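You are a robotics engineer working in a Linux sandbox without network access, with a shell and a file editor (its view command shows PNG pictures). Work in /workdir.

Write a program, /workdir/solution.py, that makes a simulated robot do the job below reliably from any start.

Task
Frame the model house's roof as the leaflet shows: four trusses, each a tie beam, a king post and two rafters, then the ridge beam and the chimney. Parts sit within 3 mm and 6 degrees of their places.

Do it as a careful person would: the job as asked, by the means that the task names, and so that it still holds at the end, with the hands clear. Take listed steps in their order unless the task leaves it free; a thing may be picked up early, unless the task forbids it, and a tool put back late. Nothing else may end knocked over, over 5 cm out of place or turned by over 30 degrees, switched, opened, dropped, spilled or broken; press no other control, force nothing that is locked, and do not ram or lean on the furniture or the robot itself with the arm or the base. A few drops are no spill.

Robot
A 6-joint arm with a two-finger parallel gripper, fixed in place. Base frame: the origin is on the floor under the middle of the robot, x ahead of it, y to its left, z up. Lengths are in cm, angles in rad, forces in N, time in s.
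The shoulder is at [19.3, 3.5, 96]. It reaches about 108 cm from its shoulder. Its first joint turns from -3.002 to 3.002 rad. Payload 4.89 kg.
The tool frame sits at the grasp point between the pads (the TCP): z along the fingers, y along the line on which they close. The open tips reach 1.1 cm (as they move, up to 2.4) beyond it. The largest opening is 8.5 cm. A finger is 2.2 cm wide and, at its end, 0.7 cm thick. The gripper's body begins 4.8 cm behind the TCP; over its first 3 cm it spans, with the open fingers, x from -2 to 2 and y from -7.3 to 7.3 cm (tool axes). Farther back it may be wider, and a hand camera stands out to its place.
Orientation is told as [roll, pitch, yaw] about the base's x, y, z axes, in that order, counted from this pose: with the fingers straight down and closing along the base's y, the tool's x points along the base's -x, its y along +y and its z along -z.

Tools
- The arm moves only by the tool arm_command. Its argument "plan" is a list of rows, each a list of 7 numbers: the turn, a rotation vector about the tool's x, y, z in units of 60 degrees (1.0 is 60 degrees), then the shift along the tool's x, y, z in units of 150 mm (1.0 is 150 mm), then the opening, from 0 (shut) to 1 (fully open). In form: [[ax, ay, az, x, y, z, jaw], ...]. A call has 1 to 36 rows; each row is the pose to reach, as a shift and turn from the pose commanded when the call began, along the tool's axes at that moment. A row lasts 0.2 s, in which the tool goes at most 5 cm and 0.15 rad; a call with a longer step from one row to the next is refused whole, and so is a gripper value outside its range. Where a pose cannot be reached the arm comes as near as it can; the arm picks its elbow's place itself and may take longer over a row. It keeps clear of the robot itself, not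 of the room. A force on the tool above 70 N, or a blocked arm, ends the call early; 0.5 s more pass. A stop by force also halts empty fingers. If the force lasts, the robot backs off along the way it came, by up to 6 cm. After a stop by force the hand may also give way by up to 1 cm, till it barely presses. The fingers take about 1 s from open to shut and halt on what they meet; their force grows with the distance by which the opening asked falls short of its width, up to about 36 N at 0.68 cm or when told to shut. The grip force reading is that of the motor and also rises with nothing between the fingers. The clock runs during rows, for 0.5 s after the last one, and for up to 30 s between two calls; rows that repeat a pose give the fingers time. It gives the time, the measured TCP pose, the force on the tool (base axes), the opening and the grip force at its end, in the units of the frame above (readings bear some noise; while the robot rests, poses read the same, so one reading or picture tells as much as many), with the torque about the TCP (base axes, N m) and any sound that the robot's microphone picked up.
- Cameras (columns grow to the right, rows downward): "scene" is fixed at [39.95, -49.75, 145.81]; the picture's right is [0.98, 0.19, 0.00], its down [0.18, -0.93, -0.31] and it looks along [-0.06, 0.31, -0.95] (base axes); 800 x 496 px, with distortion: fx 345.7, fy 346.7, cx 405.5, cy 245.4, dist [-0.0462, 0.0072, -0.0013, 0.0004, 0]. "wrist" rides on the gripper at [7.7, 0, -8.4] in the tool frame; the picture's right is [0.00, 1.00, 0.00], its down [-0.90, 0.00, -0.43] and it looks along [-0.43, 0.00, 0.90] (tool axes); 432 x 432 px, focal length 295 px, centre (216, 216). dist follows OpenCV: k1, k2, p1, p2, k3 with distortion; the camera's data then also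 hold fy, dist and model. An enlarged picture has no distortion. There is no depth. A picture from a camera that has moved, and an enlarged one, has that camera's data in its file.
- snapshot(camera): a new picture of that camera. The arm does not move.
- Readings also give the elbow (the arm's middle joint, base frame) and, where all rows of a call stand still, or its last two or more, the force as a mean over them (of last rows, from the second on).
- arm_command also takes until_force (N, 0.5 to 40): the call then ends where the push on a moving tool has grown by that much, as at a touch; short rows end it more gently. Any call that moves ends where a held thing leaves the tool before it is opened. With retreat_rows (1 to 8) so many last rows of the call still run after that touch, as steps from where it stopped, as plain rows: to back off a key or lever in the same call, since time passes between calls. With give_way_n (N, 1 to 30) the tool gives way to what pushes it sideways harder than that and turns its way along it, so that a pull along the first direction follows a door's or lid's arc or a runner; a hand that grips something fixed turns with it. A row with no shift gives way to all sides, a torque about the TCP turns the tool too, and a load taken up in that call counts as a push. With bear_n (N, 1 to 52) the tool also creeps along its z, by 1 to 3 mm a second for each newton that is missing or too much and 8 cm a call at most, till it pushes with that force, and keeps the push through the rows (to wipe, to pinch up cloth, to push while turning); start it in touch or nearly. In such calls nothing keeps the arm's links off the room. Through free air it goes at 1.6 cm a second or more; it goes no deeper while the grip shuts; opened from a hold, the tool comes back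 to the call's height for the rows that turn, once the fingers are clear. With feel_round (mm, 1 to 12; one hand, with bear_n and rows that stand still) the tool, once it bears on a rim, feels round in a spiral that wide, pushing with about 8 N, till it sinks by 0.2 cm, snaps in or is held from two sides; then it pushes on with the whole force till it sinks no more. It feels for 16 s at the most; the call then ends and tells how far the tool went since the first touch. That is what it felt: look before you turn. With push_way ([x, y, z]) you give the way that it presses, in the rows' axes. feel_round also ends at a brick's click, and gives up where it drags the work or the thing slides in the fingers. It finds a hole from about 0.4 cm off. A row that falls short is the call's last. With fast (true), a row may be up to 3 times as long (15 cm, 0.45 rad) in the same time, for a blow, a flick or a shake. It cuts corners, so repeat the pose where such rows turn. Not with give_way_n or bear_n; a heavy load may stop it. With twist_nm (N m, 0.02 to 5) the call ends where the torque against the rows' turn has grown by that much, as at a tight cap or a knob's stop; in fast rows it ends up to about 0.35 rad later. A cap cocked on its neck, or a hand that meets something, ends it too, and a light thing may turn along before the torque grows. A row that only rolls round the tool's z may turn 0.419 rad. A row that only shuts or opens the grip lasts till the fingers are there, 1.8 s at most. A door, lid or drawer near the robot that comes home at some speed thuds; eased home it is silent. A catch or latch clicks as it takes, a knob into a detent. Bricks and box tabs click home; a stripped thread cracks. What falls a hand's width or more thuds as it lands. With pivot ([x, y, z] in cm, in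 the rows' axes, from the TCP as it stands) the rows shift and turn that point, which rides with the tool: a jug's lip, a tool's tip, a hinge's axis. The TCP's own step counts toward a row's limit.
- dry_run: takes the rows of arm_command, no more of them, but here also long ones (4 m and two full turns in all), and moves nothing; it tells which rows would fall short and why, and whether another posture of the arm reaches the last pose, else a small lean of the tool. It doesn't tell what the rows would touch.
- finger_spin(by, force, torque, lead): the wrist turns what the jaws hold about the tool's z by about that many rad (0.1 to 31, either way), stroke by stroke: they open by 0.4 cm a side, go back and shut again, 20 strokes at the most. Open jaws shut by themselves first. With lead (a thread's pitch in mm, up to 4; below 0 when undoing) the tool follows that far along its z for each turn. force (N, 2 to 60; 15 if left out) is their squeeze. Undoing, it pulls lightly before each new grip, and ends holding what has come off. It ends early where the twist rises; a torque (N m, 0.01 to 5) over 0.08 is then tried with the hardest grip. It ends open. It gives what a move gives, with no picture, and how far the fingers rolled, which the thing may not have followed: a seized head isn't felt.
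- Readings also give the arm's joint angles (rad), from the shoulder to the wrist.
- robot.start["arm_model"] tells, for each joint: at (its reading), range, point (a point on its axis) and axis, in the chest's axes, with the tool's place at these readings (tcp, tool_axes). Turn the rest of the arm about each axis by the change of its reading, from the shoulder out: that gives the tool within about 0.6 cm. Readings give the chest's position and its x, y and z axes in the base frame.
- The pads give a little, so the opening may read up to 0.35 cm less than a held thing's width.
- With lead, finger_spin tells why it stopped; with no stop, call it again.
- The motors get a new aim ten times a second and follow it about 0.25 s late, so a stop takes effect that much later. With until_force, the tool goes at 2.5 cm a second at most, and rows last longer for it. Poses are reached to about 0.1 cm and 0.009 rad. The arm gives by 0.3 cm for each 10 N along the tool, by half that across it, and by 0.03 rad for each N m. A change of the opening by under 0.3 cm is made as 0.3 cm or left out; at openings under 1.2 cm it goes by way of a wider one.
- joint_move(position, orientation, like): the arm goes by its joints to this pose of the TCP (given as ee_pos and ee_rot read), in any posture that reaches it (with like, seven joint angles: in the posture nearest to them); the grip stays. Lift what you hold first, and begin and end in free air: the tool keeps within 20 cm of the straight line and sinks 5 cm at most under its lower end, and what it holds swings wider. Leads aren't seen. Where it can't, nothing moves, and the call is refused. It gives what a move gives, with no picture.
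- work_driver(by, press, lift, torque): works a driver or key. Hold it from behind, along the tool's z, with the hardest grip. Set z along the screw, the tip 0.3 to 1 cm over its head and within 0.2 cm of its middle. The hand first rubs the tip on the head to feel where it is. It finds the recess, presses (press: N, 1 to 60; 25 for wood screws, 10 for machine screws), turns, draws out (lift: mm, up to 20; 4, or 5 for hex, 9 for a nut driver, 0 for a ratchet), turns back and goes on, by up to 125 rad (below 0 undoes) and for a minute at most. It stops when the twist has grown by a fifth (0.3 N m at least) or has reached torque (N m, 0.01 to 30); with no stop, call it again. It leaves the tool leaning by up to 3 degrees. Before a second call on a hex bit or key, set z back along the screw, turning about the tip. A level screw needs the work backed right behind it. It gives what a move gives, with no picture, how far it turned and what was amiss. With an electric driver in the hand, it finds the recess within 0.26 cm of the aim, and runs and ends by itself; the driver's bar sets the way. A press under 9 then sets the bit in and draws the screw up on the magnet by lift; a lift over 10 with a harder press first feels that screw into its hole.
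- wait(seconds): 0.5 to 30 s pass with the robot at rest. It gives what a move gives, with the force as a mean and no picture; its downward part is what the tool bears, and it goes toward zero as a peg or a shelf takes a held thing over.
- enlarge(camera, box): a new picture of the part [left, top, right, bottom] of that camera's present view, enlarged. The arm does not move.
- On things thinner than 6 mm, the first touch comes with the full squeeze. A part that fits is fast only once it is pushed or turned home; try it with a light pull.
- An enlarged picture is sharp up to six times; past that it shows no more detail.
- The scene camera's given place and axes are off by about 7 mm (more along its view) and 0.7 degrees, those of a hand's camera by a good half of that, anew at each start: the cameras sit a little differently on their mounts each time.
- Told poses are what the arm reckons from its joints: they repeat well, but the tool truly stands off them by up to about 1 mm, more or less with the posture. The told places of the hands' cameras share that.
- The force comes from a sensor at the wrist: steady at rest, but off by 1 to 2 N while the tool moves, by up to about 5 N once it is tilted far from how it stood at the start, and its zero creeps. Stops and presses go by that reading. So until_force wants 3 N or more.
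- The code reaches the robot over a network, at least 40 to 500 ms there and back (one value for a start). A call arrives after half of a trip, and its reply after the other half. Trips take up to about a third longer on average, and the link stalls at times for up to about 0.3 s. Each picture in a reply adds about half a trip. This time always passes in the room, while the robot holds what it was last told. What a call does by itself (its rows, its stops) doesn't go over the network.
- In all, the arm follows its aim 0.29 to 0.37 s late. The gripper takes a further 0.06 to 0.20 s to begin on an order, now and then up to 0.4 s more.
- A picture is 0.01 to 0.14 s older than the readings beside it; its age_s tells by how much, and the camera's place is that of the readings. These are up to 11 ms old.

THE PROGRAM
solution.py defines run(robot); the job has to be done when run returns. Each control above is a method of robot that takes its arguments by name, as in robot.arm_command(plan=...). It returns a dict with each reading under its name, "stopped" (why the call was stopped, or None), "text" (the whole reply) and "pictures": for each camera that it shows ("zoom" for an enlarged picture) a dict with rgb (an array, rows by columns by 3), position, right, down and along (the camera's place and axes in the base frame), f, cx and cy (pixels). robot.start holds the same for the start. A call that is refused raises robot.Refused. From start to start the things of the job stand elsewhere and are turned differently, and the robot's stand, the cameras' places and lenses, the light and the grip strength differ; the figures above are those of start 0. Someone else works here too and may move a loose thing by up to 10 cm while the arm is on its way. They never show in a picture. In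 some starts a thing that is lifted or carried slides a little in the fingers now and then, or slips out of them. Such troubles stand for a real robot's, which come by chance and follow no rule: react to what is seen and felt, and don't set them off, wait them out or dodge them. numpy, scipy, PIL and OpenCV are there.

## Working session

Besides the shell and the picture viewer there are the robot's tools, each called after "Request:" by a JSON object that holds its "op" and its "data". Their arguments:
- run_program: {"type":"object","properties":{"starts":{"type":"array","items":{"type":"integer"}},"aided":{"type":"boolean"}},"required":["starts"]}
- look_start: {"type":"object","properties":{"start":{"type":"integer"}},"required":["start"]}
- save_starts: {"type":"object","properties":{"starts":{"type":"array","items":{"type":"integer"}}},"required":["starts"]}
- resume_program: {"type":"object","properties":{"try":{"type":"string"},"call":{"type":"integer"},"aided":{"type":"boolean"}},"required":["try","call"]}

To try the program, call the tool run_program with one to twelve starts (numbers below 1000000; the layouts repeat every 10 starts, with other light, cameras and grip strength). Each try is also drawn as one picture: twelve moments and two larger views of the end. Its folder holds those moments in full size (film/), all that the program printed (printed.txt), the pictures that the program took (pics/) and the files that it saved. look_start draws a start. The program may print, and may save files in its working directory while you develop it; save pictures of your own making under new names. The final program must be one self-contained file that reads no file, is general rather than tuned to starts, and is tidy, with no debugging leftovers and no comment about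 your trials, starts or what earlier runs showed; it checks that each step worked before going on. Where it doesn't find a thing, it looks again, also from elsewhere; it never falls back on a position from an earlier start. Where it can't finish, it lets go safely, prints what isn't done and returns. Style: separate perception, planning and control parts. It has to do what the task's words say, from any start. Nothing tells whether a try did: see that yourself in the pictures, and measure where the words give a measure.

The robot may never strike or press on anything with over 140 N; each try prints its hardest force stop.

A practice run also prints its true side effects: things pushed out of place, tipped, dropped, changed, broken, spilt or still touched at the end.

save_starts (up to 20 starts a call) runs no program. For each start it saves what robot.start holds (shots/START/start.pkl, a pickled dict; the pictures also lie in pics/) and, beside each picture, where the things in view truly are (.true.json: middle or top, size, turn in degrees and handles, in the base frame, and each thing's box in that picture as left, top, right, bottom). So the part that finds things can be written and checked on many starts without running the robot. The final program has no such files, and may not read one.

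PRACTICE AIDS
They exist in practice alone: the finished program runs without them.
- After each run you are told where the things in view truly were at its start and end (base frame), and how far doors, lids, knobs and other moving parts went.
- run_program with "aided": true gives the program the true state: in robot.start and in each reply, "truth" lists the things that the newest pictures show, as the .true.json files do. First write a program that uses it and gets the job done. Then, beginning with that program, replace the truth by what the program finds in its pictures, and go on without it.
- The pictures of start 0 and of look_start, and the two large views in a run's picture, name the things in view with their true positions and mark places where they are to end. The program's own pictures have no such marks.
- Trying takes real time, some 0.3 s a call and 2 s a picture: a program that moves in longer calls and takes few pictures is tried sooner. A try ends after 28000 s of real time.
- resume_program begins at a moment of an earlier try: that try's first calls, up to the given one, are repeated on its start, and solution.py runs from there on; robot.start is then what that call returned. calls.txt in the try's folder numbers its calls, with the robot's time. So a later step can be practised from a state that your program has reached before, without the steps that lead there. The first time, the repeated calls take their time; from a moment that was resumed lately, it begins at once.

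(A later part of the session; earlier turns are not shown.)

```bash
cd /workdir && wc -l src/*.py && cat src/34_scene.py
```

```text
    19 src/00_head.py
   198 src/10_geometry.py
   227 src/20_kit.py
   212 src/30_fit.py
   203 src/32_find.py
    76 src/33_beams.py
   443 src/34_scene.py
   214 src/40_motion.py
   384 src/50_plan.py
   129 src/60_control.py
   161 src/70_survey.py
   301 src/80_job.py
  2567 total


# ======================================================================================================
# Perception: keeping track of the table
# ======================================================================================================

FROM_AFAR, FROM_NEAR = (1.4, 1.0, 0.6), (0.35, 0.25, 0.15, 0.1)
FROM_MIDWAY = (0.45, 0.45) + FROM_NEAR
BORNE_OUT, CERTAIN, BEYOND_DOUBT = 0.52, 0.7, 0.88
LEAST_CONVICTION, FAIR_CONVICTION, MOST_CONVICTION = 5.0, 10.0, 15.0
# The share of its edges that a picture has to bear out for a support or a load to count as being tracked.
TRACKED = {"house": 0.5, "holder": 0.7, "tie": 0.55, "post": 0.55, "rafter": 0.68, "ridge": 0.55, "chimney": 0.4}
UPRIGHT = np.array([1.0, 1.0, 1.0, 0.001, 0.001, 0.1])
NUDGED = np.array([0.15, 0.15, 0.15, 0.03, 0.03, 0.03])
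SOCKETED = np.array([0.15, 0.15, 0.02, 0.03, 0.03, 0.03])
PLAY = np.array([0.05, 0.05, 0.03, 0.008, 0.008, 0.015])
DRAGGED = np.array([0.15, 0.15, 0.02, 0.0005, 0.0005, 0.01])
GRIPPED = np.array([0.1, 0.05, 0.06, 0.005, 0.012, 0.005])
SLID = np.array([1.0, 0.05, 0.6, 0.005, 0.25, 0.005])
# How a load may have slid between the pads, each with the reaches of the search for its edges.
SLIDES = [(np.eye(4), FROM_NEAR),
          *((turn(Y, angle), (0.25, 0.25, 0.15, 0.1)) for angle in np.linspace(-0.3, 0.3, 16)),
          *((shift(x, 0, z) @ turn(Y, angle), FROM_MIDWAY) for angle in (0, -0.15, 0.15, -0.3, 0.3, -0.5, 0.5)
            for x, z in ((0, 0), (-0.6, 0), (0.6, 0), (0, 0.6)))]
SPOT = Shape([box(-1, 1, -1, 1, 0, 1)])
LAYOUT_ORDER = ("leaflet", "chimney", "rack", "post", "stand", "holder", "tie", "ridge", "rafter")


def leeway(body):
    """How far a body that has not been disturbed may be from where it is thought to be."""
    return FLAT if body.flat else SOCKETED if body.sunk else NUDGED


def paint_agreement(body, views, others):
    """The share of a body's visible probes that show its paint, and how many views' worth of them are visible."""
    probes = apply(body.T, probes_of(body.kind)[0] + body.shape.centre)
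    paint, in_front, _ = LOOKS[body.kind]
    good = total = 0.0
    for view in views:
        shown = view.shows(probes, [b for b in (*view.riders, *others) if b is not body])
        u, v = np.round(view.project(probes[shown])[0] / 2).astype(int).T
        shares = view.paints
        good += shares[paint][v, u].sum()
        total += shown.sum() - 0.8 * sum(shares[other][v, u].sum() for other in in_front)
    return good / max(total, 1e-9), total / len(probes)


def clearance(body, others):
    """How far a body is from the nearest of the others; below zero where it reaches into one."""
    near = [b for b in others
            if b is not body and np.linalg.norm(b.middle - body.middle) < b.shape.radius + body.shape.radius]
    points = apply(body.T, body.shape.surface[::3])
    gaps = [(b.shape.depth(apply(inv(b.T), points)).min(), b.kind in ("stand", "holder", "house")) for b in near]
    return min([9.0] + [max(gap, -0.3) if has_sockets else gap for gap, has_sockets in gaps])


def find_ends(beam, line, views, others, spread, axes=np.eye(3)):
    """Draws a beam along a line, on which it looks much alike, if its ends and holes then fit the views better.

    A beam that is only seen end on is left as it is.
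    """
    def weigh(T, reaches=()):
        beam.T = T
        fit({beam: spread}, views, others, reaches, axes, drift=0)
        good, total = tally([beam], views, others).sum(1)
        return good - 0.35 * total, good > BORNE_OUT * total, beam.T

    x, y, z = apply(inv(line), [view.T[:3, 3] for view in views]).T
    if (np.hypot(y, z) < 0.3 * (np.abs(x) + beam.shape.radius)).all():
        return
    evidence, _, T = weigh(beam.T)
    likely = sorted((line @ shift(by * X) for by in np.arange(-12, 12.1, 0.4)), key=lambda rival: -weigh(rival)[0])
    rival_evidence, fits, rival = max((weigh(rival, FROM_NEAR) for rival in likely[:6]), key=lambda entry: entry[0])
    beam.T = rival if fits and rival_evidence > evidence + 2 and apart(T, rival)[0] > 2 else T


@functools.lru_cache(None)
def resting_faces(kind, slope=0.0):
    """The planes on which a thing can lie still, even on such a slope."""
    shape = SHAPES[kind]
    weight, planes = shape.surface.mean(0), faces_of(shape.corners)[0]
    heights = -(planes[:, :3] @ weight + planes[:, 3])
    cosines = planes[:, :3] @ planes[:, :3].T
    steepest = cosines + slope * np.sqrt(np.maximum(1 - cosines ** 2, 0))
    return planes[(heights[:, None] * steepest <= heights + 1e-6).all(1)]


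class Scene:
    """All that is known to stand on the table, and the load: a body whose pose is given in the tool frame."""

    def __init__(self):
        self.bodies, self.lost, self.built = [], [], {}
        self.house = self.table = self.bounds = self.ground = self.load = None

    def of_kind(self, kind):
        return [body for body in self.bodies if body.kind == kind]

    def loose_parts(self):
        return [body for body in self.bodies if body.kind in PARTS and not body.bearer]

    def strays(self):
        """The parts that have fallen onto the house or into it."""
        def on_house(part):
            shadow = apply(inv(self.house.T), np.vstack([part.corners, part.middle])) * (1, 1, 0) + BASE_TOP / 2 * Z
            return self.house.shape.depth(shadow).min() < -0.4

        return [part for part in self.loose_parts() if not part.sunk and on_house(part)]

    def missing(self, kind):
        return COUNTS[kind] - len(self.of_kind(kind)) - (self.load is not None and self.load.kind == kind)

    def open_places(self):
        """What is left of the leaflet's first unfinished step."""
        return next(filter(None, ([place for place in step if place not in self.built] for step in STEPS)), [])

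    def bears(self, place):
        return any(below is place for above in self.built for _, below in above.joints)

    def remove(self, body):
        self.bodies.remove(body)
        self.built = {place: part for place, part in self.built.items() if part is not body}

    def lose(self, body):
        """A thing is not where it was. Its old place stays barred till it is found."""
        self.remove(body)
        self.lost.append(body)

    def enter(self, part):
        """Counts a part as built in if it sits in an empty place; tells whether it does."""
        self.built = {place: body for place, body in self.built.items() if body is not part}
        part.bearer = None
        for place in itertools.chain(*STEPS):
            for T in place.poses if place.kind == part.kind and place not in self.built else ():
                seated = Body(part.kind, self.house.T @ T)
                if np.linalg.norm(seated.middle - part.middle) < 0.3 and apart(seated.T, part.T)[1] < 5 * DEG:
                    part.T, part.bearer, self.built[place] = part.T @ inv(T) @ place.T, self.house, part
        return part.bearer is not None

    def play(self, place):
        """How far the parts that bear a place have it shifted and turned, in the house's frame."""
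        if not place.joints:
            return np.eye(4)
        points = np.array([point for point, _ in place.joints])
        moved = np.array([apply(inv(self.house.T) @ self.built[below].T @ inv(below.T), point) if below else point
                          for point, below in place.joints]) - points
        middle, arms = points.mean(0), (points - points.mean(0)) * (1, 1, 0)
        yaw = np.cross(arms, moved)[:, 2].sum() / ((arms ** 2).sum() + 1e-9)
        return shift(middle + moved.mean(0) * (1, 1, 0)) @ turn(Z, yaw) @ shift(-middle)

    def merit(self, body, views, others):
        """How well the pictures, and the things around, bear a body out: 1 at best."""
        edges, _ = agreement(body, views, others)
        paint, seen = paint_agreement(body, views, others)
        if body.kind in BEAMS:
            paint = np.clip(paint, min(1, 3 * (edges - 0.6)), 1.5 * edges)
        merit = (0.6 * edges + 0.4 * paint) * min(1, 0.5 + seen)
        if body.kind not in PARTS:
            return merit
        height, gap = body.corners[:, 2].min() - self.table, clearance(body, others)
        return merit - 0.5 * max(0, -min(height, gap + 0.1) - 0.3) - 0.15 * np.clip(min(height, gap) - 0.6, 0, 2)

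    def settle(self, body, views):
        """Lays a part flat where it nearly is, unless the pictures tell otherwise."""
        planes = resting_faces(body.kind)
        plane = planes[(planes[:, :3] @ body.T[2, :3]).argmin()]
        axis, height = np.cross(body.T[:3, :3] @ plane[:3], -Z), -plane[:3] @ body.shape.centre - plane[3]
        floor = self.table + RACK_PLATE * (body.kind == "post" and plane[2] < -0.99)
        if np.linalg.norm(axis) < 7 * DEG and abs(body.middle[2] - height - floor) < 0.45:
            tilt = turn(unit(axis), np.arcsin(np.linalg.norm(axis)))
            flat = Body(body.kind, shift(*body.middle[:2], floor + height) @ tilt @ shift(-body.middle) @ body.T)
            others = [b for b in self.bodies if b is not body]
            fit({flat: FLAT}, views, others, FROM_NEAR, drift=0)
            if agreement(flat, views, others)[0] > agreement(body, views, others)[0] - 0.06:
                body.T, body.flat = flat.T, True
                return
        body.flat = False

    def take_up(self, part, tool, grasp):
        """Makes a part the load. The pads have squared it up between them; along them it sits as it lay."""
        error, pad = inv(tool) @ part.T @ grasp.T, np.array([0, 0, 1.5])
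        kept = shift(apply(error, pad) * (1, 0, 1)) @ turn(Y, rotation_vector(error)[1]) @ shift(-pad)
        self.remove(part)
        part.T, part.rides, part.bearer, part.examined, part.views = kept @ inv(grasp.T), True, None, False, []
        self.load = part

    def set_down(self, T, sunk):
        """The load stands at T, so deep in a socket or on pegs."""
        part, self.load = self.load, None
        part.T, part.rides, part.flat, part.sunk, part.examined = T, False, False, sunk, True
        part.stays.append(T)
        self.bodies.append(part)
        return part

    def drop(self, tool):
        """The load has left the fingers, and is to be looked for on the table below them."""
        self.lost.append(Body(self.load.kind, shift(*apply(tool, self.load.middle)[:2], self.table), SPOT))
        self.load = None

    def tell_apart(self, body, views, spread, axes=np.eye(3)):
        """Turns a body the other way round, which looks much alike, if the views outweigh the earlier ones."""
        def weigh(T):
            body.T = T
            fit({body: spread}, views, self.bodies, (0.25, 0.15, 0.1), axes, drift=0)
            good, total = tally([body], views, self.bodies)
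            weight = good[RIM] - 0.35 * total[RIM] - 0.65 * (total[CORNER] - good[CORNER])
            return weight, good.sum() > BORNE_OUT * total.sum(), body.T

        (evidence, _, T), (twin_evidence, twin_fits, twin) = (
            max((weigh(way @ shift(x, 0, 0)) for x in (0, -0.25, 0.25)), key=lambda entry: entry[0])
            for way in (body.T, body.T @ LOOKALIKES[body.kind]))
        lead = body.conviction + evidence - twin_evidence
        body.T = twin if lead < 0 and twin_fits else T
        body.conviction = np.clip(abs(lead) if twin_fits else lead, LEAST_CONVICTION, MOST_CONVICTION)

    def best_of(self, kind, poses, views, spread, others, reaches=()):
        """The body that the views bear out best, of those fitted from some poses; and its merit."""
        rivals = [Body(kind, T) for T in poses]
        reaches = reaches or (2.5,) * (LOOKS[kind][2] >= 1) + FROM_AFAR + FROM_NEAR
        for body in rivals:
            if spread is FLAT:
                body.T[2, 3] += self.table + RACK_PLATE * (kind == "post") - body.corners[:, 2].min()
            fit({body: spread}, views, others, reaches, drift=0)
        merits = [self.merit(body, views, others) for body in rivals]
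        return rivals[np.argmax(merits)], max(merits)

    def candidates(self, kind, views, low, high, any_way, others, count):
        """What may be an unknown thing of a kind between two corners of the table: (body, merit), the best first."""
        top = 20 if any_way or kind == "leaflet" else SHAPES[kind].corners[:, 2].max() + 1
        groups = guesses(views, kind, others or [self.house], (*low, self.table), (*high, self.table + top), any_way)
        found = [self.best_of(kind, poses, views, FREE if any_way else FLAT, others)
                 for _, poses in itertools.islice(groups, count)]
        if any_way and kind in BEAMS:
            found += [(body, self.merit(body, views, others))
                      for body in beams(views[:7], kind, others, (*low, self.table + 1), (*high, self.table + top))]
        return sorted(found, key=lambda pair: -pair[1])

    def detect(self, kind, views, low, high, any_way):
        """Looks for the missing things of a kind between two corners of the table, and adds those that it finds."""
        added = []
        while self.missing(kind) > 0:
            found, fresh = self.candidates(kind, views, low, high, any_way, self.bodies, self.missing(kind) + 4), []
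            for body, merit in found:
                likely = merit > max(BORNE_OUT, found[0][1] - 0.15)
                if likely and clearance(body, fresh) > 1.0 and self.missing(kind) > 0:
                    body.flat, body.merit, body.conviction = not any_way, merit, LEAST_CONVICTION * (not any_way)
                    if any_way:
                        self.settle(body, views)
                    self.bodies.append(body)
                    fresh.append(body)
            if not fresh:
                break
            added += fresh
        for body in added:
            same = [lost for lost in self.lost if lost.kind == kind]
            if same:
                self.lost.remove(min(same, key=lambda lost: np.linalg.norm(lost.middle - body.middle)))
        return added

    def move(self, body, T):
        motion = T @ inv(body.T)
        for carried in [body] + [b for b in self.bodies if b.bearer is body]:
            carried.T = motion @ carried.T

    def confirm(self, body, views):
        """Refits a body to fresh views, from farther off if need be; tells whether they bear it out."""
        others, found = [b for b in self.bodies if b is not body], []
        for spread, reaches in ((leeway(body), FROM_NEAR), (FLAT if body.flat else FREE, FROM_AFAR + FROM_NEAR)):
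            double = Body(body.kind, body.T)
            fit({double: spread}, views, others, reaches, drift=0)
            if body.kind in BEAMS:
                find_ends(double, double.T, views, others, spread)
            found.append((self.merit(double, views, others), double.T))
            if found[0][0] > CERTAIN:
                break
        body.merit, T = max(found, key=lambda pair: pair[0])
        if body.merit > BORNE_OUT:
            self.move(body, T)
        return body.merit > BORNE_OUT

    def relocate(self, body, views, radius):
        """Searches afresh around a body, and moves it to any pose that the views bear out better."""
        others, middle = [b for b in self.bodies if b is not body and b.bearer is not body], body.middle[:2]
        rivals = self.candidates(body.kind, views, middle - radius, middle + radius, body.kind in PARTS, others, 3)
        for rival, merit in rivals:
            near = np.abs(rival.middle - body.middle).max() < radius - body.shape.radius / 2
            if near and merit > max(body.merit + 0.03, BORNE_OUT):
                self.move(body, rival.T)
                body.merit, body.conviction = merit, 0.0

    def second_guess(self, part, views):
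        """Turns a part round and draws it along its length, if the views then bear it out better."""
        poses = [part.T @ way @ shift(along * LONG_AXIS[part.kind])
                 for way in (np.eye(4), *OTHER_WAYS.get(part.kind, ())) for along in np.arange(-2.1, 2.2, 0.6)]
        others = [b for b in self.bodies if b is not part]
        rival, merit = self.best_of(part.kind, poses, views, FREE, others, FROM_MIDWAY)
        if merit > part.merit + 0.02:
            part.T, part.merit = rival.T, merit

    def examine(self, body, views):
        """Refits a body to close views from several sides; tells whether they bear it out."""
        body.flat = body.kind not in PARTS
        self.confirm(body, views)
        if body.merit < CERTAIN:
            self.relocate(body, views, body.shape.radius + (10 if body is self.house else 3))
        if body.kind in PARTS and not body.bearer and not body.sunk and 0.4 < body.merit < BEYOND_DOUBT:
            self.second_guess(body, views)
        if body.merit > BORNE_OUT - 0.1 * body.flat:
            fit({body: FLAT if body.flat else FREE}, views, self.bodies, FROM_NEAR)
            body.merit = self.merit(body, views, self.bodies)
        if body.merit < BORNE_OUT:
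            return False
        if body.kind in PARTS:
            self.settle(body, views)
        if body.kind in LOOKALIKES and not body.bearer:
            self.tell_apart(body, views, FLAT if body.flat else FREE)
        body.examined, body.views = True, views
        self.enter(body)
        return True

    def follow(self, body, view):
        """Refits a body to one fresh view, and to the last ones too if it has not moved since."""
        before = body.T
        if not self.confirm(body, [view]):
            return False
        distance, angle = apart(before @ shift(body.shape.centre), body.T @ shift(body.shape.centre))
        if distance > 0.5 or angle > 0.1:
            body.views, body.examined = [], False
        if body.kind in BEAMS and body.flat and not body.examined and body.merit > CERTAIN:
            self.tell_apart(body, [view], FLAT)
        if body.views and not body.flat:
            fit({body: leeway(body)}, body.views + [view], self.bodies, FROM_NEAR[1:])
        body.views = body.views[-2:] + [view]
        return True

    def review(self, views):
        """Follows up the loose things that fresh views do not show where they were."""
        for body in [b for b in self.bodies if not b.bearer and b is not self.house]:
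            paint, seen = paint_agreement(body, views, self.bodies)
            if seen > 0.7 and paint < 0.4 and not self.confirm(body, views):
                self.lose(body)

    def take_stock(self, views):
        """Refits all loose things to views of the whole table, and looks for those that are missing."""
        for body in [b for b in self.bodies if not b.bearer and b is not self.house]:
            body.examined, body.views = False, []
            if not self.confirm(body, views) and paint_agreement(body, views, self.bodies)[1] > 0.7:
                self.lose(body)
        for kind in LAYOUT_ORDER:
            self.detect(kind, views, *self.bounds, kind in PARTS)

    def track(self, support, views):
        """Refits a support, and each part built into it within its play.

        Tells the share of the outlines, or of the pegs and holes if that is less, that the views bear out.
        """
        parts = dict(self.built) if support is self.house else {}
        spreads, start, found = {support: DRAGGED, **{part: PLAY for part in parts.values()}}, support.T, []
        for aside in (np.zeros(3), *rings(0, 0, [(0.3, 0)], 4)):
            support.T = start @ shift(aside)
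            for place, part in parts.items():
                part.T = support.T @ place.T
            for view in views:
                view.offset = np.zeros(3)
            fit(spreads, views, self.bodies, FROM_NEAR)
            good, total = tally(spreads, views, self.bodies)
            share = min((good.sum() + 10) / (total.sum() + 10), (good[1:].sum() + 5) / (total[1:].sum() + 5))
            found.append((share - 0.03 * aside.any(), [body.T for body in spreads], [view.offset for view in views]))
            if share > TRACKED[support.kind] + 0.15:
                break
        share, poses, offsets = max(found, key=lambda entry: entry[0])
        for body, T in zip(spreads, poses):
            body.T = T
        for view, offset in zip(views, offsets):
            view.offset = offset
        return share

    def track_load(self, view):
        """Refits the load, which may have slid between the pads; tells whether the picture bears it out.

        Where little of the load shows, it is taken to sit as it did.
        """
        load, rider, axes, found = self.load, view.riders[-1], view.tool[:3, :3], []
        pad, size = shift(0, 0, 1.5), 0.25 * (load.shape.edge_kind != PEG).sum()
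        for number, (slide, reaches) in enumerate(SLIDES):
            rider.T = view.tool @ pad @ slide @ inv(pad) @ load.T
            fit({rider: SLID if number else GRIPPED}, [view], self.bodies, reaches, axes)
            good, total = tally([rider], [view], self.bodies).sum(1) / size
            distance, angle = apart(view.tool @ pad, rider.T @ inv(load.T) @ pad)
            bonus = 0.06 * (number == 0)
            score = good - 0.6 * total + bonus / 2 - 0.1 * angle - 0.03 * distance
            found.append((score, (good + bonus) / (total + 0.06), rider.T))
            if number == 0 and found[0][1] > 0.9:
                break
        _, load.merit, rider.T = max(found, key=lambda entry: entry[0])
        if rider.kind in BEAMS:
            find_ends(rider, view.tool @ load.T, [view], self.bodies, GRIPPED, axes)
        if rider.kind in LOOKALIKES and not load.examined:
            self.tell_apart(rider, [view], GRIPPED, axes)
        load.T, load.conviction, load.examined = inv(view.tool) @ rider.T, rider.conviction, True
        return load.merit > TRACKED[load.kind]

    def find_house(self, views, height):
        """Looks for the house on a table that lies somewhere below the given height; tells whether it is there."""
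        views[0].lens.table_colour = table_colour(views)
        ground = np.vstack([view.T[:3, 3] + ray * (height - 30 - view.T[2, 3]) / ray[2] for view in views
                            for ray in view.rays(view.size * np.array([(0, 0), (1, 0), (0, 0.7), (1, 0.7)]))])
        low, high = (*ground.min(0)[:2], height - 45), (*ground.max(0)[:2], height - 12)
        groups = guesses(views, "house", [], low, high, False)
        found = [self.best_of("house", poses, views, 2 * UPRIGHT, []) for _, poses in itertools.islice(groups, 5)]
        house, merit = max(found, key=lambda pair: pair[1], default=(None, 0))
        if merit > 0.6:
            self.house, self.bodies, self.table = house, [house], house.T[2, 3]
        return merit > 0.6

    def calibrate(self, views):
        """Finds the camera's true seat from the fingertips, which ride with it, and from the house, which does not.

        Tells whether the views then agree on the house.
        """
        lens, house = views[0].lens, self.house
        wide = [view for view in views if view.f < 1.01 * lens.f]
        nearest = sorted(wide, key=lambda view: np.linalg.norm(view.T[:3, 3] - house.middle))[:6]
        lens.table_colour = table_colour(nearest)
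        pads = {Body("pads", view.tool, pads_shape(view.gap), rides=True): np.zeros(6) for view in wide[1::3]}
        for body, view in zip(pads, wide[1::3]):
            view.riders.append(body)
        fit(pads, wide[1::3], [], (1.5, 1.2, 1.0, 0.6, 0.3, 0.2, 0.1, 0.1), lens_spread=np.repeat((0.6, 0.0), 3))
        house.T = self.best_of("house", [house.T, house.T @ shift(-1.75, 0, 0) @ turn(Z, np.pi) @ shift(1.75, 0, 0),
                                         house.T @ turn(Z, np.pi)], views, UPRIGHT, [])[0].T
        fit({house: UPRIGHT, **pads}, views, [], (0.45, 0.45, 0.35, 0.3, 0.2, 0.15, 0.1, 0.1, 0.1),
            lens_spread=np.repeat((0.3, 0.01), 3))
        self.table = house.T[2, 3]
        eyes = np.array([view.T[:2, 3] for view in views] + [house.middle[:2]])
        self.bounds = (np.minimum(eyes.min(0) - 16, house.middle[:2] - 50),
                       np.maximum(eyes.max(0) + 16, house.middle[:2] + 50))
        return self.merit(house, views, []) > 0.6

    def detect_layout(self, views):
        """Finds what is missing of the things as they are laid out; the table is known to reach as far as they do."""
        for kind in LAYOUT_ORDER:
            for body in self.detect(kind, views, *self.bounds, kind == "rafter"):
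                body.sunk = POST_TENON * (kind == "post")
        self.ground = ConvexHull(np.vstack([body.corners[:, :2] for body in self.bodies if body.kind != "leaflet"]))
```

```bash
cd /workdir && cat src/70_survey.py
```

```text
# ======================================================================================================
# The job: looking around
# ======================================================================================================

MOST_ZOOM, SAFE_HEIGHT, MOST_DOUBTS = 2.5, 16.0, 3


class Surveyor:
    """Takes the hand and its camera around the table, and keeps the scene up to date.

    Doubts gather with each setback; when they are too many, the whole table is looked at anew.
    """

    def __init__(self, robot):
        self.arm, self.scene, self.kinematics = Arm(robot), Scene(), Kinematics(robot.start)
        self.lens = Lens(robot.start["pictures"]["wrist"], self.arm.tool)
        self.planner = Planner(self.kinematics, self.lens, self.scene)
        self.scene.table, self.doubts = self.arm.tool[2, 3] - 24, 0
        self.staggers = itertools.cycle((0.5, -0.25, 0.25, -0.5, 0.0))

    @property
    def gap(self):
        return round(self.arm.gap if self.scene.load else self.arm.opening, 1)

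    def climb(self, height):
        """Takes the hand so much higher, and nearer to the robot if the arm is at full stretch."""
        T = self.kinematics.setting_out(self.arm.aim).raised(self.arm.aim, height) if height > 0 else None
        if T is not None:
            self.arm.feel(T, force=20)

    def go(self, T):
        """Takes the hand to a pose by a clear way."""
        arm, safe_height = self.arm, self.scene.table + SAFE_HEIGHT
        legs = self.planner.way(arm.aim, T, self.gap)
        if legs is None and arm.aim[2, 3] < safe_height + 10:
            self.climb(5)
            legs = self.planner.way(arm.aim, T, self.gap)
        if legs and arm.follow(legs, safe_height):
            return
        self.planner.failed.append(T)
        if legs is None:
            raise NoWay("no clear way for the arm")
        self.doubts += MOST_DOUBTS
        self.climb(4)
        raise Setback("the arm was stopped on its way")

    def look(self, points=None):
        """A view from where the hand is, enlarged as far as some points allow."""
        zoom, centre = 1.0, None
        if points is not None:
            pixels = self.lens.pixels(apply(inv(self.arm.tool), points))
            zoom = min(MOST_ZOOM, self.lens.size / (1.15 * np.ptp(pixels, axis=0).max() + 30))
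            centre = (pixels.min(0) + pixels.max(0)) / 2
        view, load = View(self.arm.photograph(zoom, centre), self.lens, self.arm.gap), self.scene.load
        if load:
            view.riders.append(load.at(view.tool @ load.T))
        return view

    def tour(self, poses, points=None):
        """Views from those of some poses that the arm has a way to."""
        for T in poses:
            try:
                self.go(T)
            except NoWay:
                continue
            yield self.look(points)

    def look_round(self, points, count, distance, subject=None, taken=()):
        """Views of some points from different sides."""
        poses = self.planner.viewpoints(points, count, distance, self.arm.aim, self.gap, subject, taken)
        views = list(self.tour(poses, points))
        if not views:
            raise Setback("no place to look from")
        return views

    def view_house(self, count):
        house = self.scene.house
        corners = np.vstack([body.corners for body in (house, *self.scene.built.values())])
        return self.look_round(corners, count, 36, house)

    def view_table(self, stagger):
        """Views that cover the table around the house."""
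        return list(self.tour(self.planner.survey(self.arm.aim, self.gap, stagger)))

    def find_house(self):
        """Sweeps the camera across the front of the robot till the house shows."""
        height, views = self.scene.table + 27, []
        bearings = (-28, 0, 28, 56)[::1 if self.kinematics.bearing(self.arm.tool[:3, 3]) < 14 * DEG else -1]
        stops = [(b, 50) for b in (*bearings, 84, -56)] + [(b, 64) for b in range(-42, 71, 28)]
        for view in self.tour(self.planner.overhead(bearing * DEG, reach, 0, height) for bearing, reach in stops):
            views.append(view)
            if len(views) > 1 and self.scene.find_house(views[-2:], height):
                return views
        raise Setback("the house is not to be seen")

    def survey(self):
        """Finds the house, the camera's true seat and all that stands on the table."""
        self.arm.opening, self.lens.error = FULL_GAP, np.eye(4)
        views = self.find_house() + self.view_house(4) + self.view_table(0.0)
        if not self.scene.calibrate(views):
            raise Setback("the views do not agree on the house")
        self.scene.detect_layout(views)
        for body in [body for body in self.scene.bodies if body.merit < CERTAIN and body.kind != "leaflet"]:
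            self.inspect(body)
        if any(self.scene.missing(kind) for kind in COUNTS):
            self.scene.detect_layout(views + self.view_table(next(self.staggers)))

    def inspect(self, body):
        """Has a close look at a thing, from more sides while its way round is in doubt; tells whether it is there.

        Missing parts of its kind are looked for right beside it, where two can pass for one from afar.
        """
        if body is self.scene.house:
            return self.scene.examine(body, self.view_house(4))
        views, in_doubt = [], True
        while in_doubt and len(views) < 5:
            views += self.look_round(body.corners, 2, 14 + 1.6 * body.shape.radius, body, views)
            if not self.scene.examine(body, views):
                self.scene.lose(body)
                return False
            in_doubt = body.kind in LOOKALIKES and not body.bearer and body.conviction < FAIR_CONVICTION
        if body in self.scene.loose_parts():
            middle, radius = body.middle[:2], body.shape.radius + 10
            self.scene.detect(body.kind, views, middle - radius, middle + radius, True)
        return True

    def check_roof(self):
        """Sees where the house stands and, unless a load is in the way, whether all built parts still sit in place.

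        What bears a part that does is taken to do so too.
        """
        scene, views = self.scene, self.view_house(3)
        if scene.track(scene.house, views) < TRACKED["house"] and scene.examine(scene.house, views):
            scene.track(scene.house, views)
        for place, part in reversed([] if scene.load else list(scene.built.items())):
            if not scene.bears(place) and not (scene.confirm(part, views) and scene.enter(part)):
                self.inspect(part)
        return views

    def take_stock(self):
        """Looks at the house and the whole table anew."""
        self.doubts = 0
        self.scene.take_stock(self.check_roof() + self.view_table(next(self.staggers)))

    def search(self, kind):
        """Looks for a missing thing of a kind: around where it last was, and then all over the table."""
        scene, views = self.scene, []
        for body in [body for body in scene.lost if body.kind == kind][:1]:
            for radius, count, distance in ((11, 3, 30), (22, 4, 40)):
                middle = np.r_[body.middle[:2], scene.table + 2]
                views += self.look_round(middle + rings(0, 0, [(radius, 0)], 12), count, distance, body, views)
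                scene.review(views)
                if scene.detect(kind, views, middle[:2] - radius - 8, middle[:2] + radius + 8, kind in PARTS):
                    return
        missing = scene.missing(kind)
        self.take_stock()
        scene.lost = [body for body in scene.lost if body.kind != kind]
        if scene.missing(kind) >= missing:
            raise Setback(f"a {kind} is not to be found")
```

```bash
cd /workdir && cat src/32_find.py
```

```text
# ======================================================================================================
# Perception: finding things by their colour
# ======================================================================================================

# Logarithms of red over green, green over blue and brightness, each against the table's; and their spreads.
PAINTS = {"grey": ((0.0, 0.0, -0.1), (0.04, 0.05, 0.22)), "white": ((0.04, 0.09, 0.6), (0.04, 0.06, 0.2)),
          "pale": ((0.13, 0.29, 0.5), (0.035, 0.07, 0.35)), "tan": ((0.26, 0.36, 0.1), (0.04, 0.07, 0.35)),
          "red": ((0.51, 0.41, -0.25), (0.06, 0.07, 0.35)), "brick": ((0.58, 0.22, -0.6), (0.08, 0.05, 0.35)),
          "dark": ((0.3, 0.25, -0.85), (0.08, 0.08, 0.25)), "black": ((0.0, 0.05, -0.9), (0.08, 0.08, 0.3))}
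# For each kind: its own paint, the paints of what may be in front of it, and the fineness of the search in cm.
LOOKS = {"house": ("pale", (), 1.0), "leaflet": ("white", ("pale", "tan", "red", "brick", "dark"), 1.5),
         "chimney": ("brick", ("white",), 0.5), "post": ("dark", ("tan",), 0.4), "stand": ("tan", ("dark",), 0.5),
         "rack": ("tan", ("red",), 0.7), "holder": ("tan", ("red",), 0.4), "tie": ("pale", (), 0.45),
         "ridge": ("white", (), 0.45), "rafter": ("red", (), 0.4), "pads": ("black", (), 0)}
TWO_TONED = ("house", "leaflet", "chimney")
ALSO_PAINTED = {"house": ("white", "tan"), "leaflet": tuple(PAINTS), "chimney": ("red", "dark", "white"),
                "post": ("brick", "red", "tan"), "stand": ("pale",), "rack": ("pale", "dark"),
                "holder": ("pale", "dark"), "tie": ("white", "tan"), "ridge": (), "rafter": ("brick", "dark", "tan"),
                "hand": tuple(PAINTS)}
LONG_AXIS = {"tie": X, "ridge": X, "post": Z, "chimney": Z, "rafter": unit((FOOT_HOLE - HEAD_HOLE, 0, -RAFTER_RISE))}
LOOKALIKES = {"tie": turn(X, np.pi / 2), "ridge": turn(X, np.pi / 2), "rafter": turn(Y, np.pi)}
# Other ways round in which a part has much the same outline from afar.
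OTHER_WAYS = {"post": [shift(0, 0, 8.4) @ turn(X, np.pi)],
              "chimney": [turn(Z, np.pi / 2), *(shift(0, 0, 13) @ turn(axis, np.pi) for axis in (X, unit(X + Y)))]}


def log_colours(rgb):
    red, green, blue = np.moveaxis(np.log(np.asarray(rgb, np.float32) + 4), -1, 0)
    return np.stack([red - green, green - blue, green], -1)


def table_colour(views):
    """The table is the least yellow of the broad, evenly lit stretches below the hand."""
    colours = np.vstack([log_colours(cv2.blur(view.rgb, (5, 5))[:260:4, ::4]).reshape(-1, 3) for view in views])
    colours = colours[np.abs(colours[:, 2] - np.median(colours[:, 2])) < 0.5]
    warmth = colours[:, 0] + colours[:, 1]
    return np.median(colours[warmth < np.percentile(warmth, 25)], axis=0)


def paint_shares(rgb, table):
    """For every second pixel, how likely each paint is."""
    colours = log_colours(cv2.GaussianBlur(rgb, (0, 0), 0.8)[::2, ::2]) - table
    bare = (np.abs(colours) < (0.04, 0.05, 0.4)).all(-1)
    colours[..., 2] -= np.median(colours[bare, 2]) if bare.mean() > 0.1 else 0
    likely = np.array([(1 + (((colours - mean) / spread) ** 2).sum(-1) / 8) ** -5.5
                       for mean, spread in PAINTS.values()])
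    return dict(zip(PAINTS, (likely / (likely.sum(0) + 1e-4)).astype(np.float32)))


def sketch(view, body):
    """The depth of a body at every second pixel of a view; infinite where it is not."""
    T = view.place(body)
    if body not in view.sketches or not np.array_equal(view.sketches[body][0], T):
        depths, back = np.full(view.size[::-1] // 2, np.inf, np.float32), inv(T)
        for k, corners in enumerate(body.shape.hulls):
            pixels, depth = view.project(apply(T, corners))
            (u0, v0), (u1, v1) = np.clip([pixels.min(0) / 2, pixels.max(0) / 2 + 1], 0, view.size // 2).astype(int)
            if u1 > u0 and v1 > v0 and depth.max() > 1:
                rays = view.rays(2.0 * np.stack(np.meshgrid(np.arange(u0, u1), np.arange(v0, v1)), -1)) @ back[:3, :3].T
                window = depths[v0:v1, u0:u1]
                np.minimum(window, body.shape.meet(k, apply(back, view.T[:3, 3]), rays), out=window)
        view.sketches[body] = T.copy(), depths if np.isfinite(depths).any() else None
    return view.sketches[body][1]


def votes(view, kind, known):
    """Pixel by pixel: how much speaks for an unknown thing of a kind, and the depth at which known things begin."""
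    paint, in_front, _ = LOOKS[kind]
    shares = view.paints
    nearest, explained = np.full_like(shares[paint], 999), np.zeros(shares[paint].shape, np.uint8)
    for body in (*known, *view.riders):
        depths = sketch(view, body) if body.kind != "pads" else None
        if depths is not None:
            nearest = np.minimum(nearest, depths)
            if paint in ALSO_PAINTED[body.kind] or paint == LOOKS[body.kind][0]:
                explained |= np.isfinite(depths)
    share = shares[paint]
    if kind == "ridge":
        width = int(2 * view.f / (view.T[2, 3] - known[0].T[2, 3])) + 2
        share = cv2.morphologyEx(share, cv2.MORPH_TOPHAT, np.ones((width, width)))
    against = 1 - share - 0.8 * sum(shares[other] for other in in_front)
    return share * (1 - cv2.dilate(explained, np.ones((3, 3)))) - 1.3 * against, cv2.erode(nearest, np.ones((3, 3)))


class Volume:
    """A grid of cells over the table that holds the views' mean vote for an unknown thing in each."""

    def __init__(self, views, kind, known, low, high):
        self.cell, self.low = LOOKS[kind][2], np.array(low, float)
        nx, ny, nz = np.ceil((high - self.low) / self.cell).astype(int) + 1
        total, count = np.zeros((2, nz, ny, nx), np.float32)
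        for view in views:
            vote, nearest = votes(view, kind, known)
            blur = max(0.3, self.cell * view.f / np.linalg.norm(view.T[2, 3] - low[2]) / 5)
            layers = np.dstack([cv2.GaussianBlur(vote, (0, 0), blur), nearest])
            lens = np.array([[view.f / 2, 0, view.centre[0] / 2], [0, view.f / 2, view.centre[1] / 2], [0, 0, 1]])
            matrix = lens @ (inv(view.T) @ pose(self.cell * np.eye(3), self.low))[:3]
            slant = (matrix[2, 0] * np.arange(nx) + matrix[2, 1] * np.arange(ny)[:, None]).astype(np.float32)
            for level in range(nz):
                plane = np.column_stack([matrix[:, :2], matrix[:, 3] + level * matrix[:, 2]])
                warped = cv2.warpPerspective(layers, plane, (int(nx), int(ny)),
                                             flags=cv2.INTER_NEAREST | cv2.WARP_INVERSE_MAP)
                depth = slant + np.float32(plane[2, 2])
                seen = (depth > 3) & (depth < warped[..., 1] + 1.5 * self.cell)
                total[level] += warped[..., 0] * seen
                count[level] += seen
        self.values = total / (count + 0.4)

    def best(self, cells, attitudes, probes, ring, count):
        """The best poses that put a body's middle in one of the cells, turned by one of the attitudes."""
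        pad = int(np.linalg.norm(ring, axis=1).max() / self.cell) + 2
        values = np.pad(self.values, ((1, 1), (pad, pad), (pad, pad)))
        values[0] = -1
        strides = np.array([1, values.shape[2], values.shape[1] * values.shape[2]])
        weights = np.r_[np.full(len(probes), 1 / len(probes)), np.full(len(ring), -0.3 / len(ring))].astype(np.float32)
        offsets = np.round(np.vstack([probes, ring]) @ attitudes.transpose(0, 2, 1) / self.cell) @ strides
        offsets, starts = offsets.T.astype(np.int32), ((cells + (pad, pad, 1)) @ strides).astype(np.int32)
        score = sum(values.take(starts[:, None] + offsets[k], mode="clip") for k in range(4)).ravel() * weights[0]
        pairs, done = np.arange(len(score)), 4
        for keep, upto in ((150000, 14), (15000, len(weights)), (count, len(weights))):
            if len(pairs) > keep:
                kept = np.argpartition(-score, keep)[:keep]
                pairs, score = pairs[kept], score[kept]
            where, how = np.divmod(pairs, len(attitudes))
            for k in range(done, upto):
                score += weights[k] * values.take(starts[where] + offsets[k, how], mode="clip")
            done = upto
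        order = np.argsort(-score)
        return score[order], attitudes[how[order]], self.low + self.cell * cells[where[order]]


@functools.lru_cache(None)
def probes_of(kind):
    """Points, counted from its middle, where a thing shows its own paint; and points around it that do not."""
    shape, cell = SHAPES[kind], LOOKS[kind][2]
    low, high = shape.corners.min(0), shape.corners.max(0)
    cloud = np.random.default_rng(0).uniform(low - 2.5 * cell, high + 2.5 * cell, (60000, 3))
    depth = shape.depth(cloud)
    inside, around = depth < -min(0.2, cell / 2), (depth > 1.3 * cell) & (depth < 2 * cell)
    x, y, z = cloud.T
    if kind == "house":
        inside &= (z < BASE_TOP) & ((np.abs(x) < WALL_X - 2.5) | (x < SOCKET_X) & (np.abs(y) > 4))
        around = around & (z > 0) & (z < BASE_TOP) | (depth < 0) & (z > WALL_TOP - 1)
    elif kind == "leaflet":
        inside, around = (depth < 0) & (z > 1) & (z < 18), (depth > 2) & (z > 0) & (z < 1) & (x < 0)
    elif kind == "chimney":
        inside &= (z > CHIMNEY_TENON) & (z < 9)
        around &= z < 9
    elif kind not in PARTS:
        inside &= (np.hypot(x, y) > 1.5) | (kind != "holder")
        around &= (z > 0) & (z < high[2])
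    return scattered(cloud[inside], 48) - shape.centre, scattered(cloud[around], 48) - shape.centre


@functools.lru_cache(None)
def attitudes_of(kind, any_way):
    """The ways in which a thing may be turned: as it was laid out, or any way at all."""
    step = min(10 * DEG, 1.5 * LOOKS[kind][2] / SHAPES[kind].radius)
    yaws = np.array([turn(Z, yaw)[:3, :3] for yaw in np.arange(0, 2 * np.pi, step)])
    if not any_way:
        return yaws[:len(yaws) // (1 if kind in ("house", "rack", "leaflet") else 2) + 1]
    axis = LONG_AXIS[kind]
    level = inv(frame(Y, axis) @ turn(Y, -np.pi / 2))
    rolls = {"rafter": np.arange(0, 360, 22.5), "post": np.arange(0, 180, 22.5), "chimney": (0, 45, 90, 135)}
    pitches = np.arange(0, 60 * DEG, 1.3 * step)
    pitches = np.r_[pitches, -pitches[1:] if axis is Z else [], [] if kind == "rafter" else -np.pi / 2]
    return np.vstack([yaws @ (turn(Y, pitch) @ turn(X, roll * DEG) @ level)[:3, :3]
                      for pitch in pitches for roll in rolls.get(kind, (0,))])


def guesses(views, kind, known, low, high, any_way):
    """Poses at which an unknown thing of a kind may stand, in groups of rivals, the likeliest group first."""
    shape, (probes, ring) = SHAPES[kind], probes_of(kind)
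    volume = Volume(views, kind, known, low, high)
    levels = np.arange(len(volume.values))
    if not any_way and kind != "house":
        above_table = shape.centre[2] - shape.corners[:, 2].min() + RACK_PLATE * (kind == "post")
        levels = np.round([above_table / volume.cell]).astype(int)
    size = 2 * int(min(shape.radius / 2, 1 if kind in LONG_AXIS else 9) / volume.cell) + 1
    height = 0 if any_way else int(np.round(np.median(probes[:, 2]) / volume.cell))
    levels = levels[(levels + height >= 0) & (levels + height < len(volume.values))]
    promise = np.array([cv2.blur(np.maximum(volume.values[level + height], 0), (size, size)) for level in levels])
    promise -= 0.01 * volume.cell * levels[:, None, None] * any_way
    attitudes = attitudes_of(kind, any_way)
    first = np.argsort(-promise, axis=None)[:min((promise > 0.08).sum(), 8000000 // len(attitudes))]
    if not len(first):
        return
    z, y, x = np.unravel_index(first, promise.shape)
    scores, turns, middles = volume.best(np.column_stack([x, y, levels[z]]), attitudes, probes, ring, 4000)
    points = probes[:24] @ turns.transpose(0, 2, 1) + middles[:, None]
    left = scores > 0.2
    while left.any():
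        leader = left.argmax()
        distance = np.linalg.norm(middles - middles[leader], axis=1)
        rivals, group = np.flatnonzero(left & (distance < 2.5) & (scores > 0.7 * scores[leader])), []
        while len(rivals) and len(group) < (6 if any_way else 3):
            group.append(pose(turns[rivals[0]], middles[rivals[0]]) @ shift(-shape.centre))
            taken = cKDTree(probes @ turns[rivals[0]].T + middles[rivals[0]])
            rivals = rivals[taken.query(points[rivals])[0].max(1) > 0.2 * shape.radius ** 0.5 + 2 * volume.cell]
        yield scores[leader], group
        left &= distance > 2.5
```

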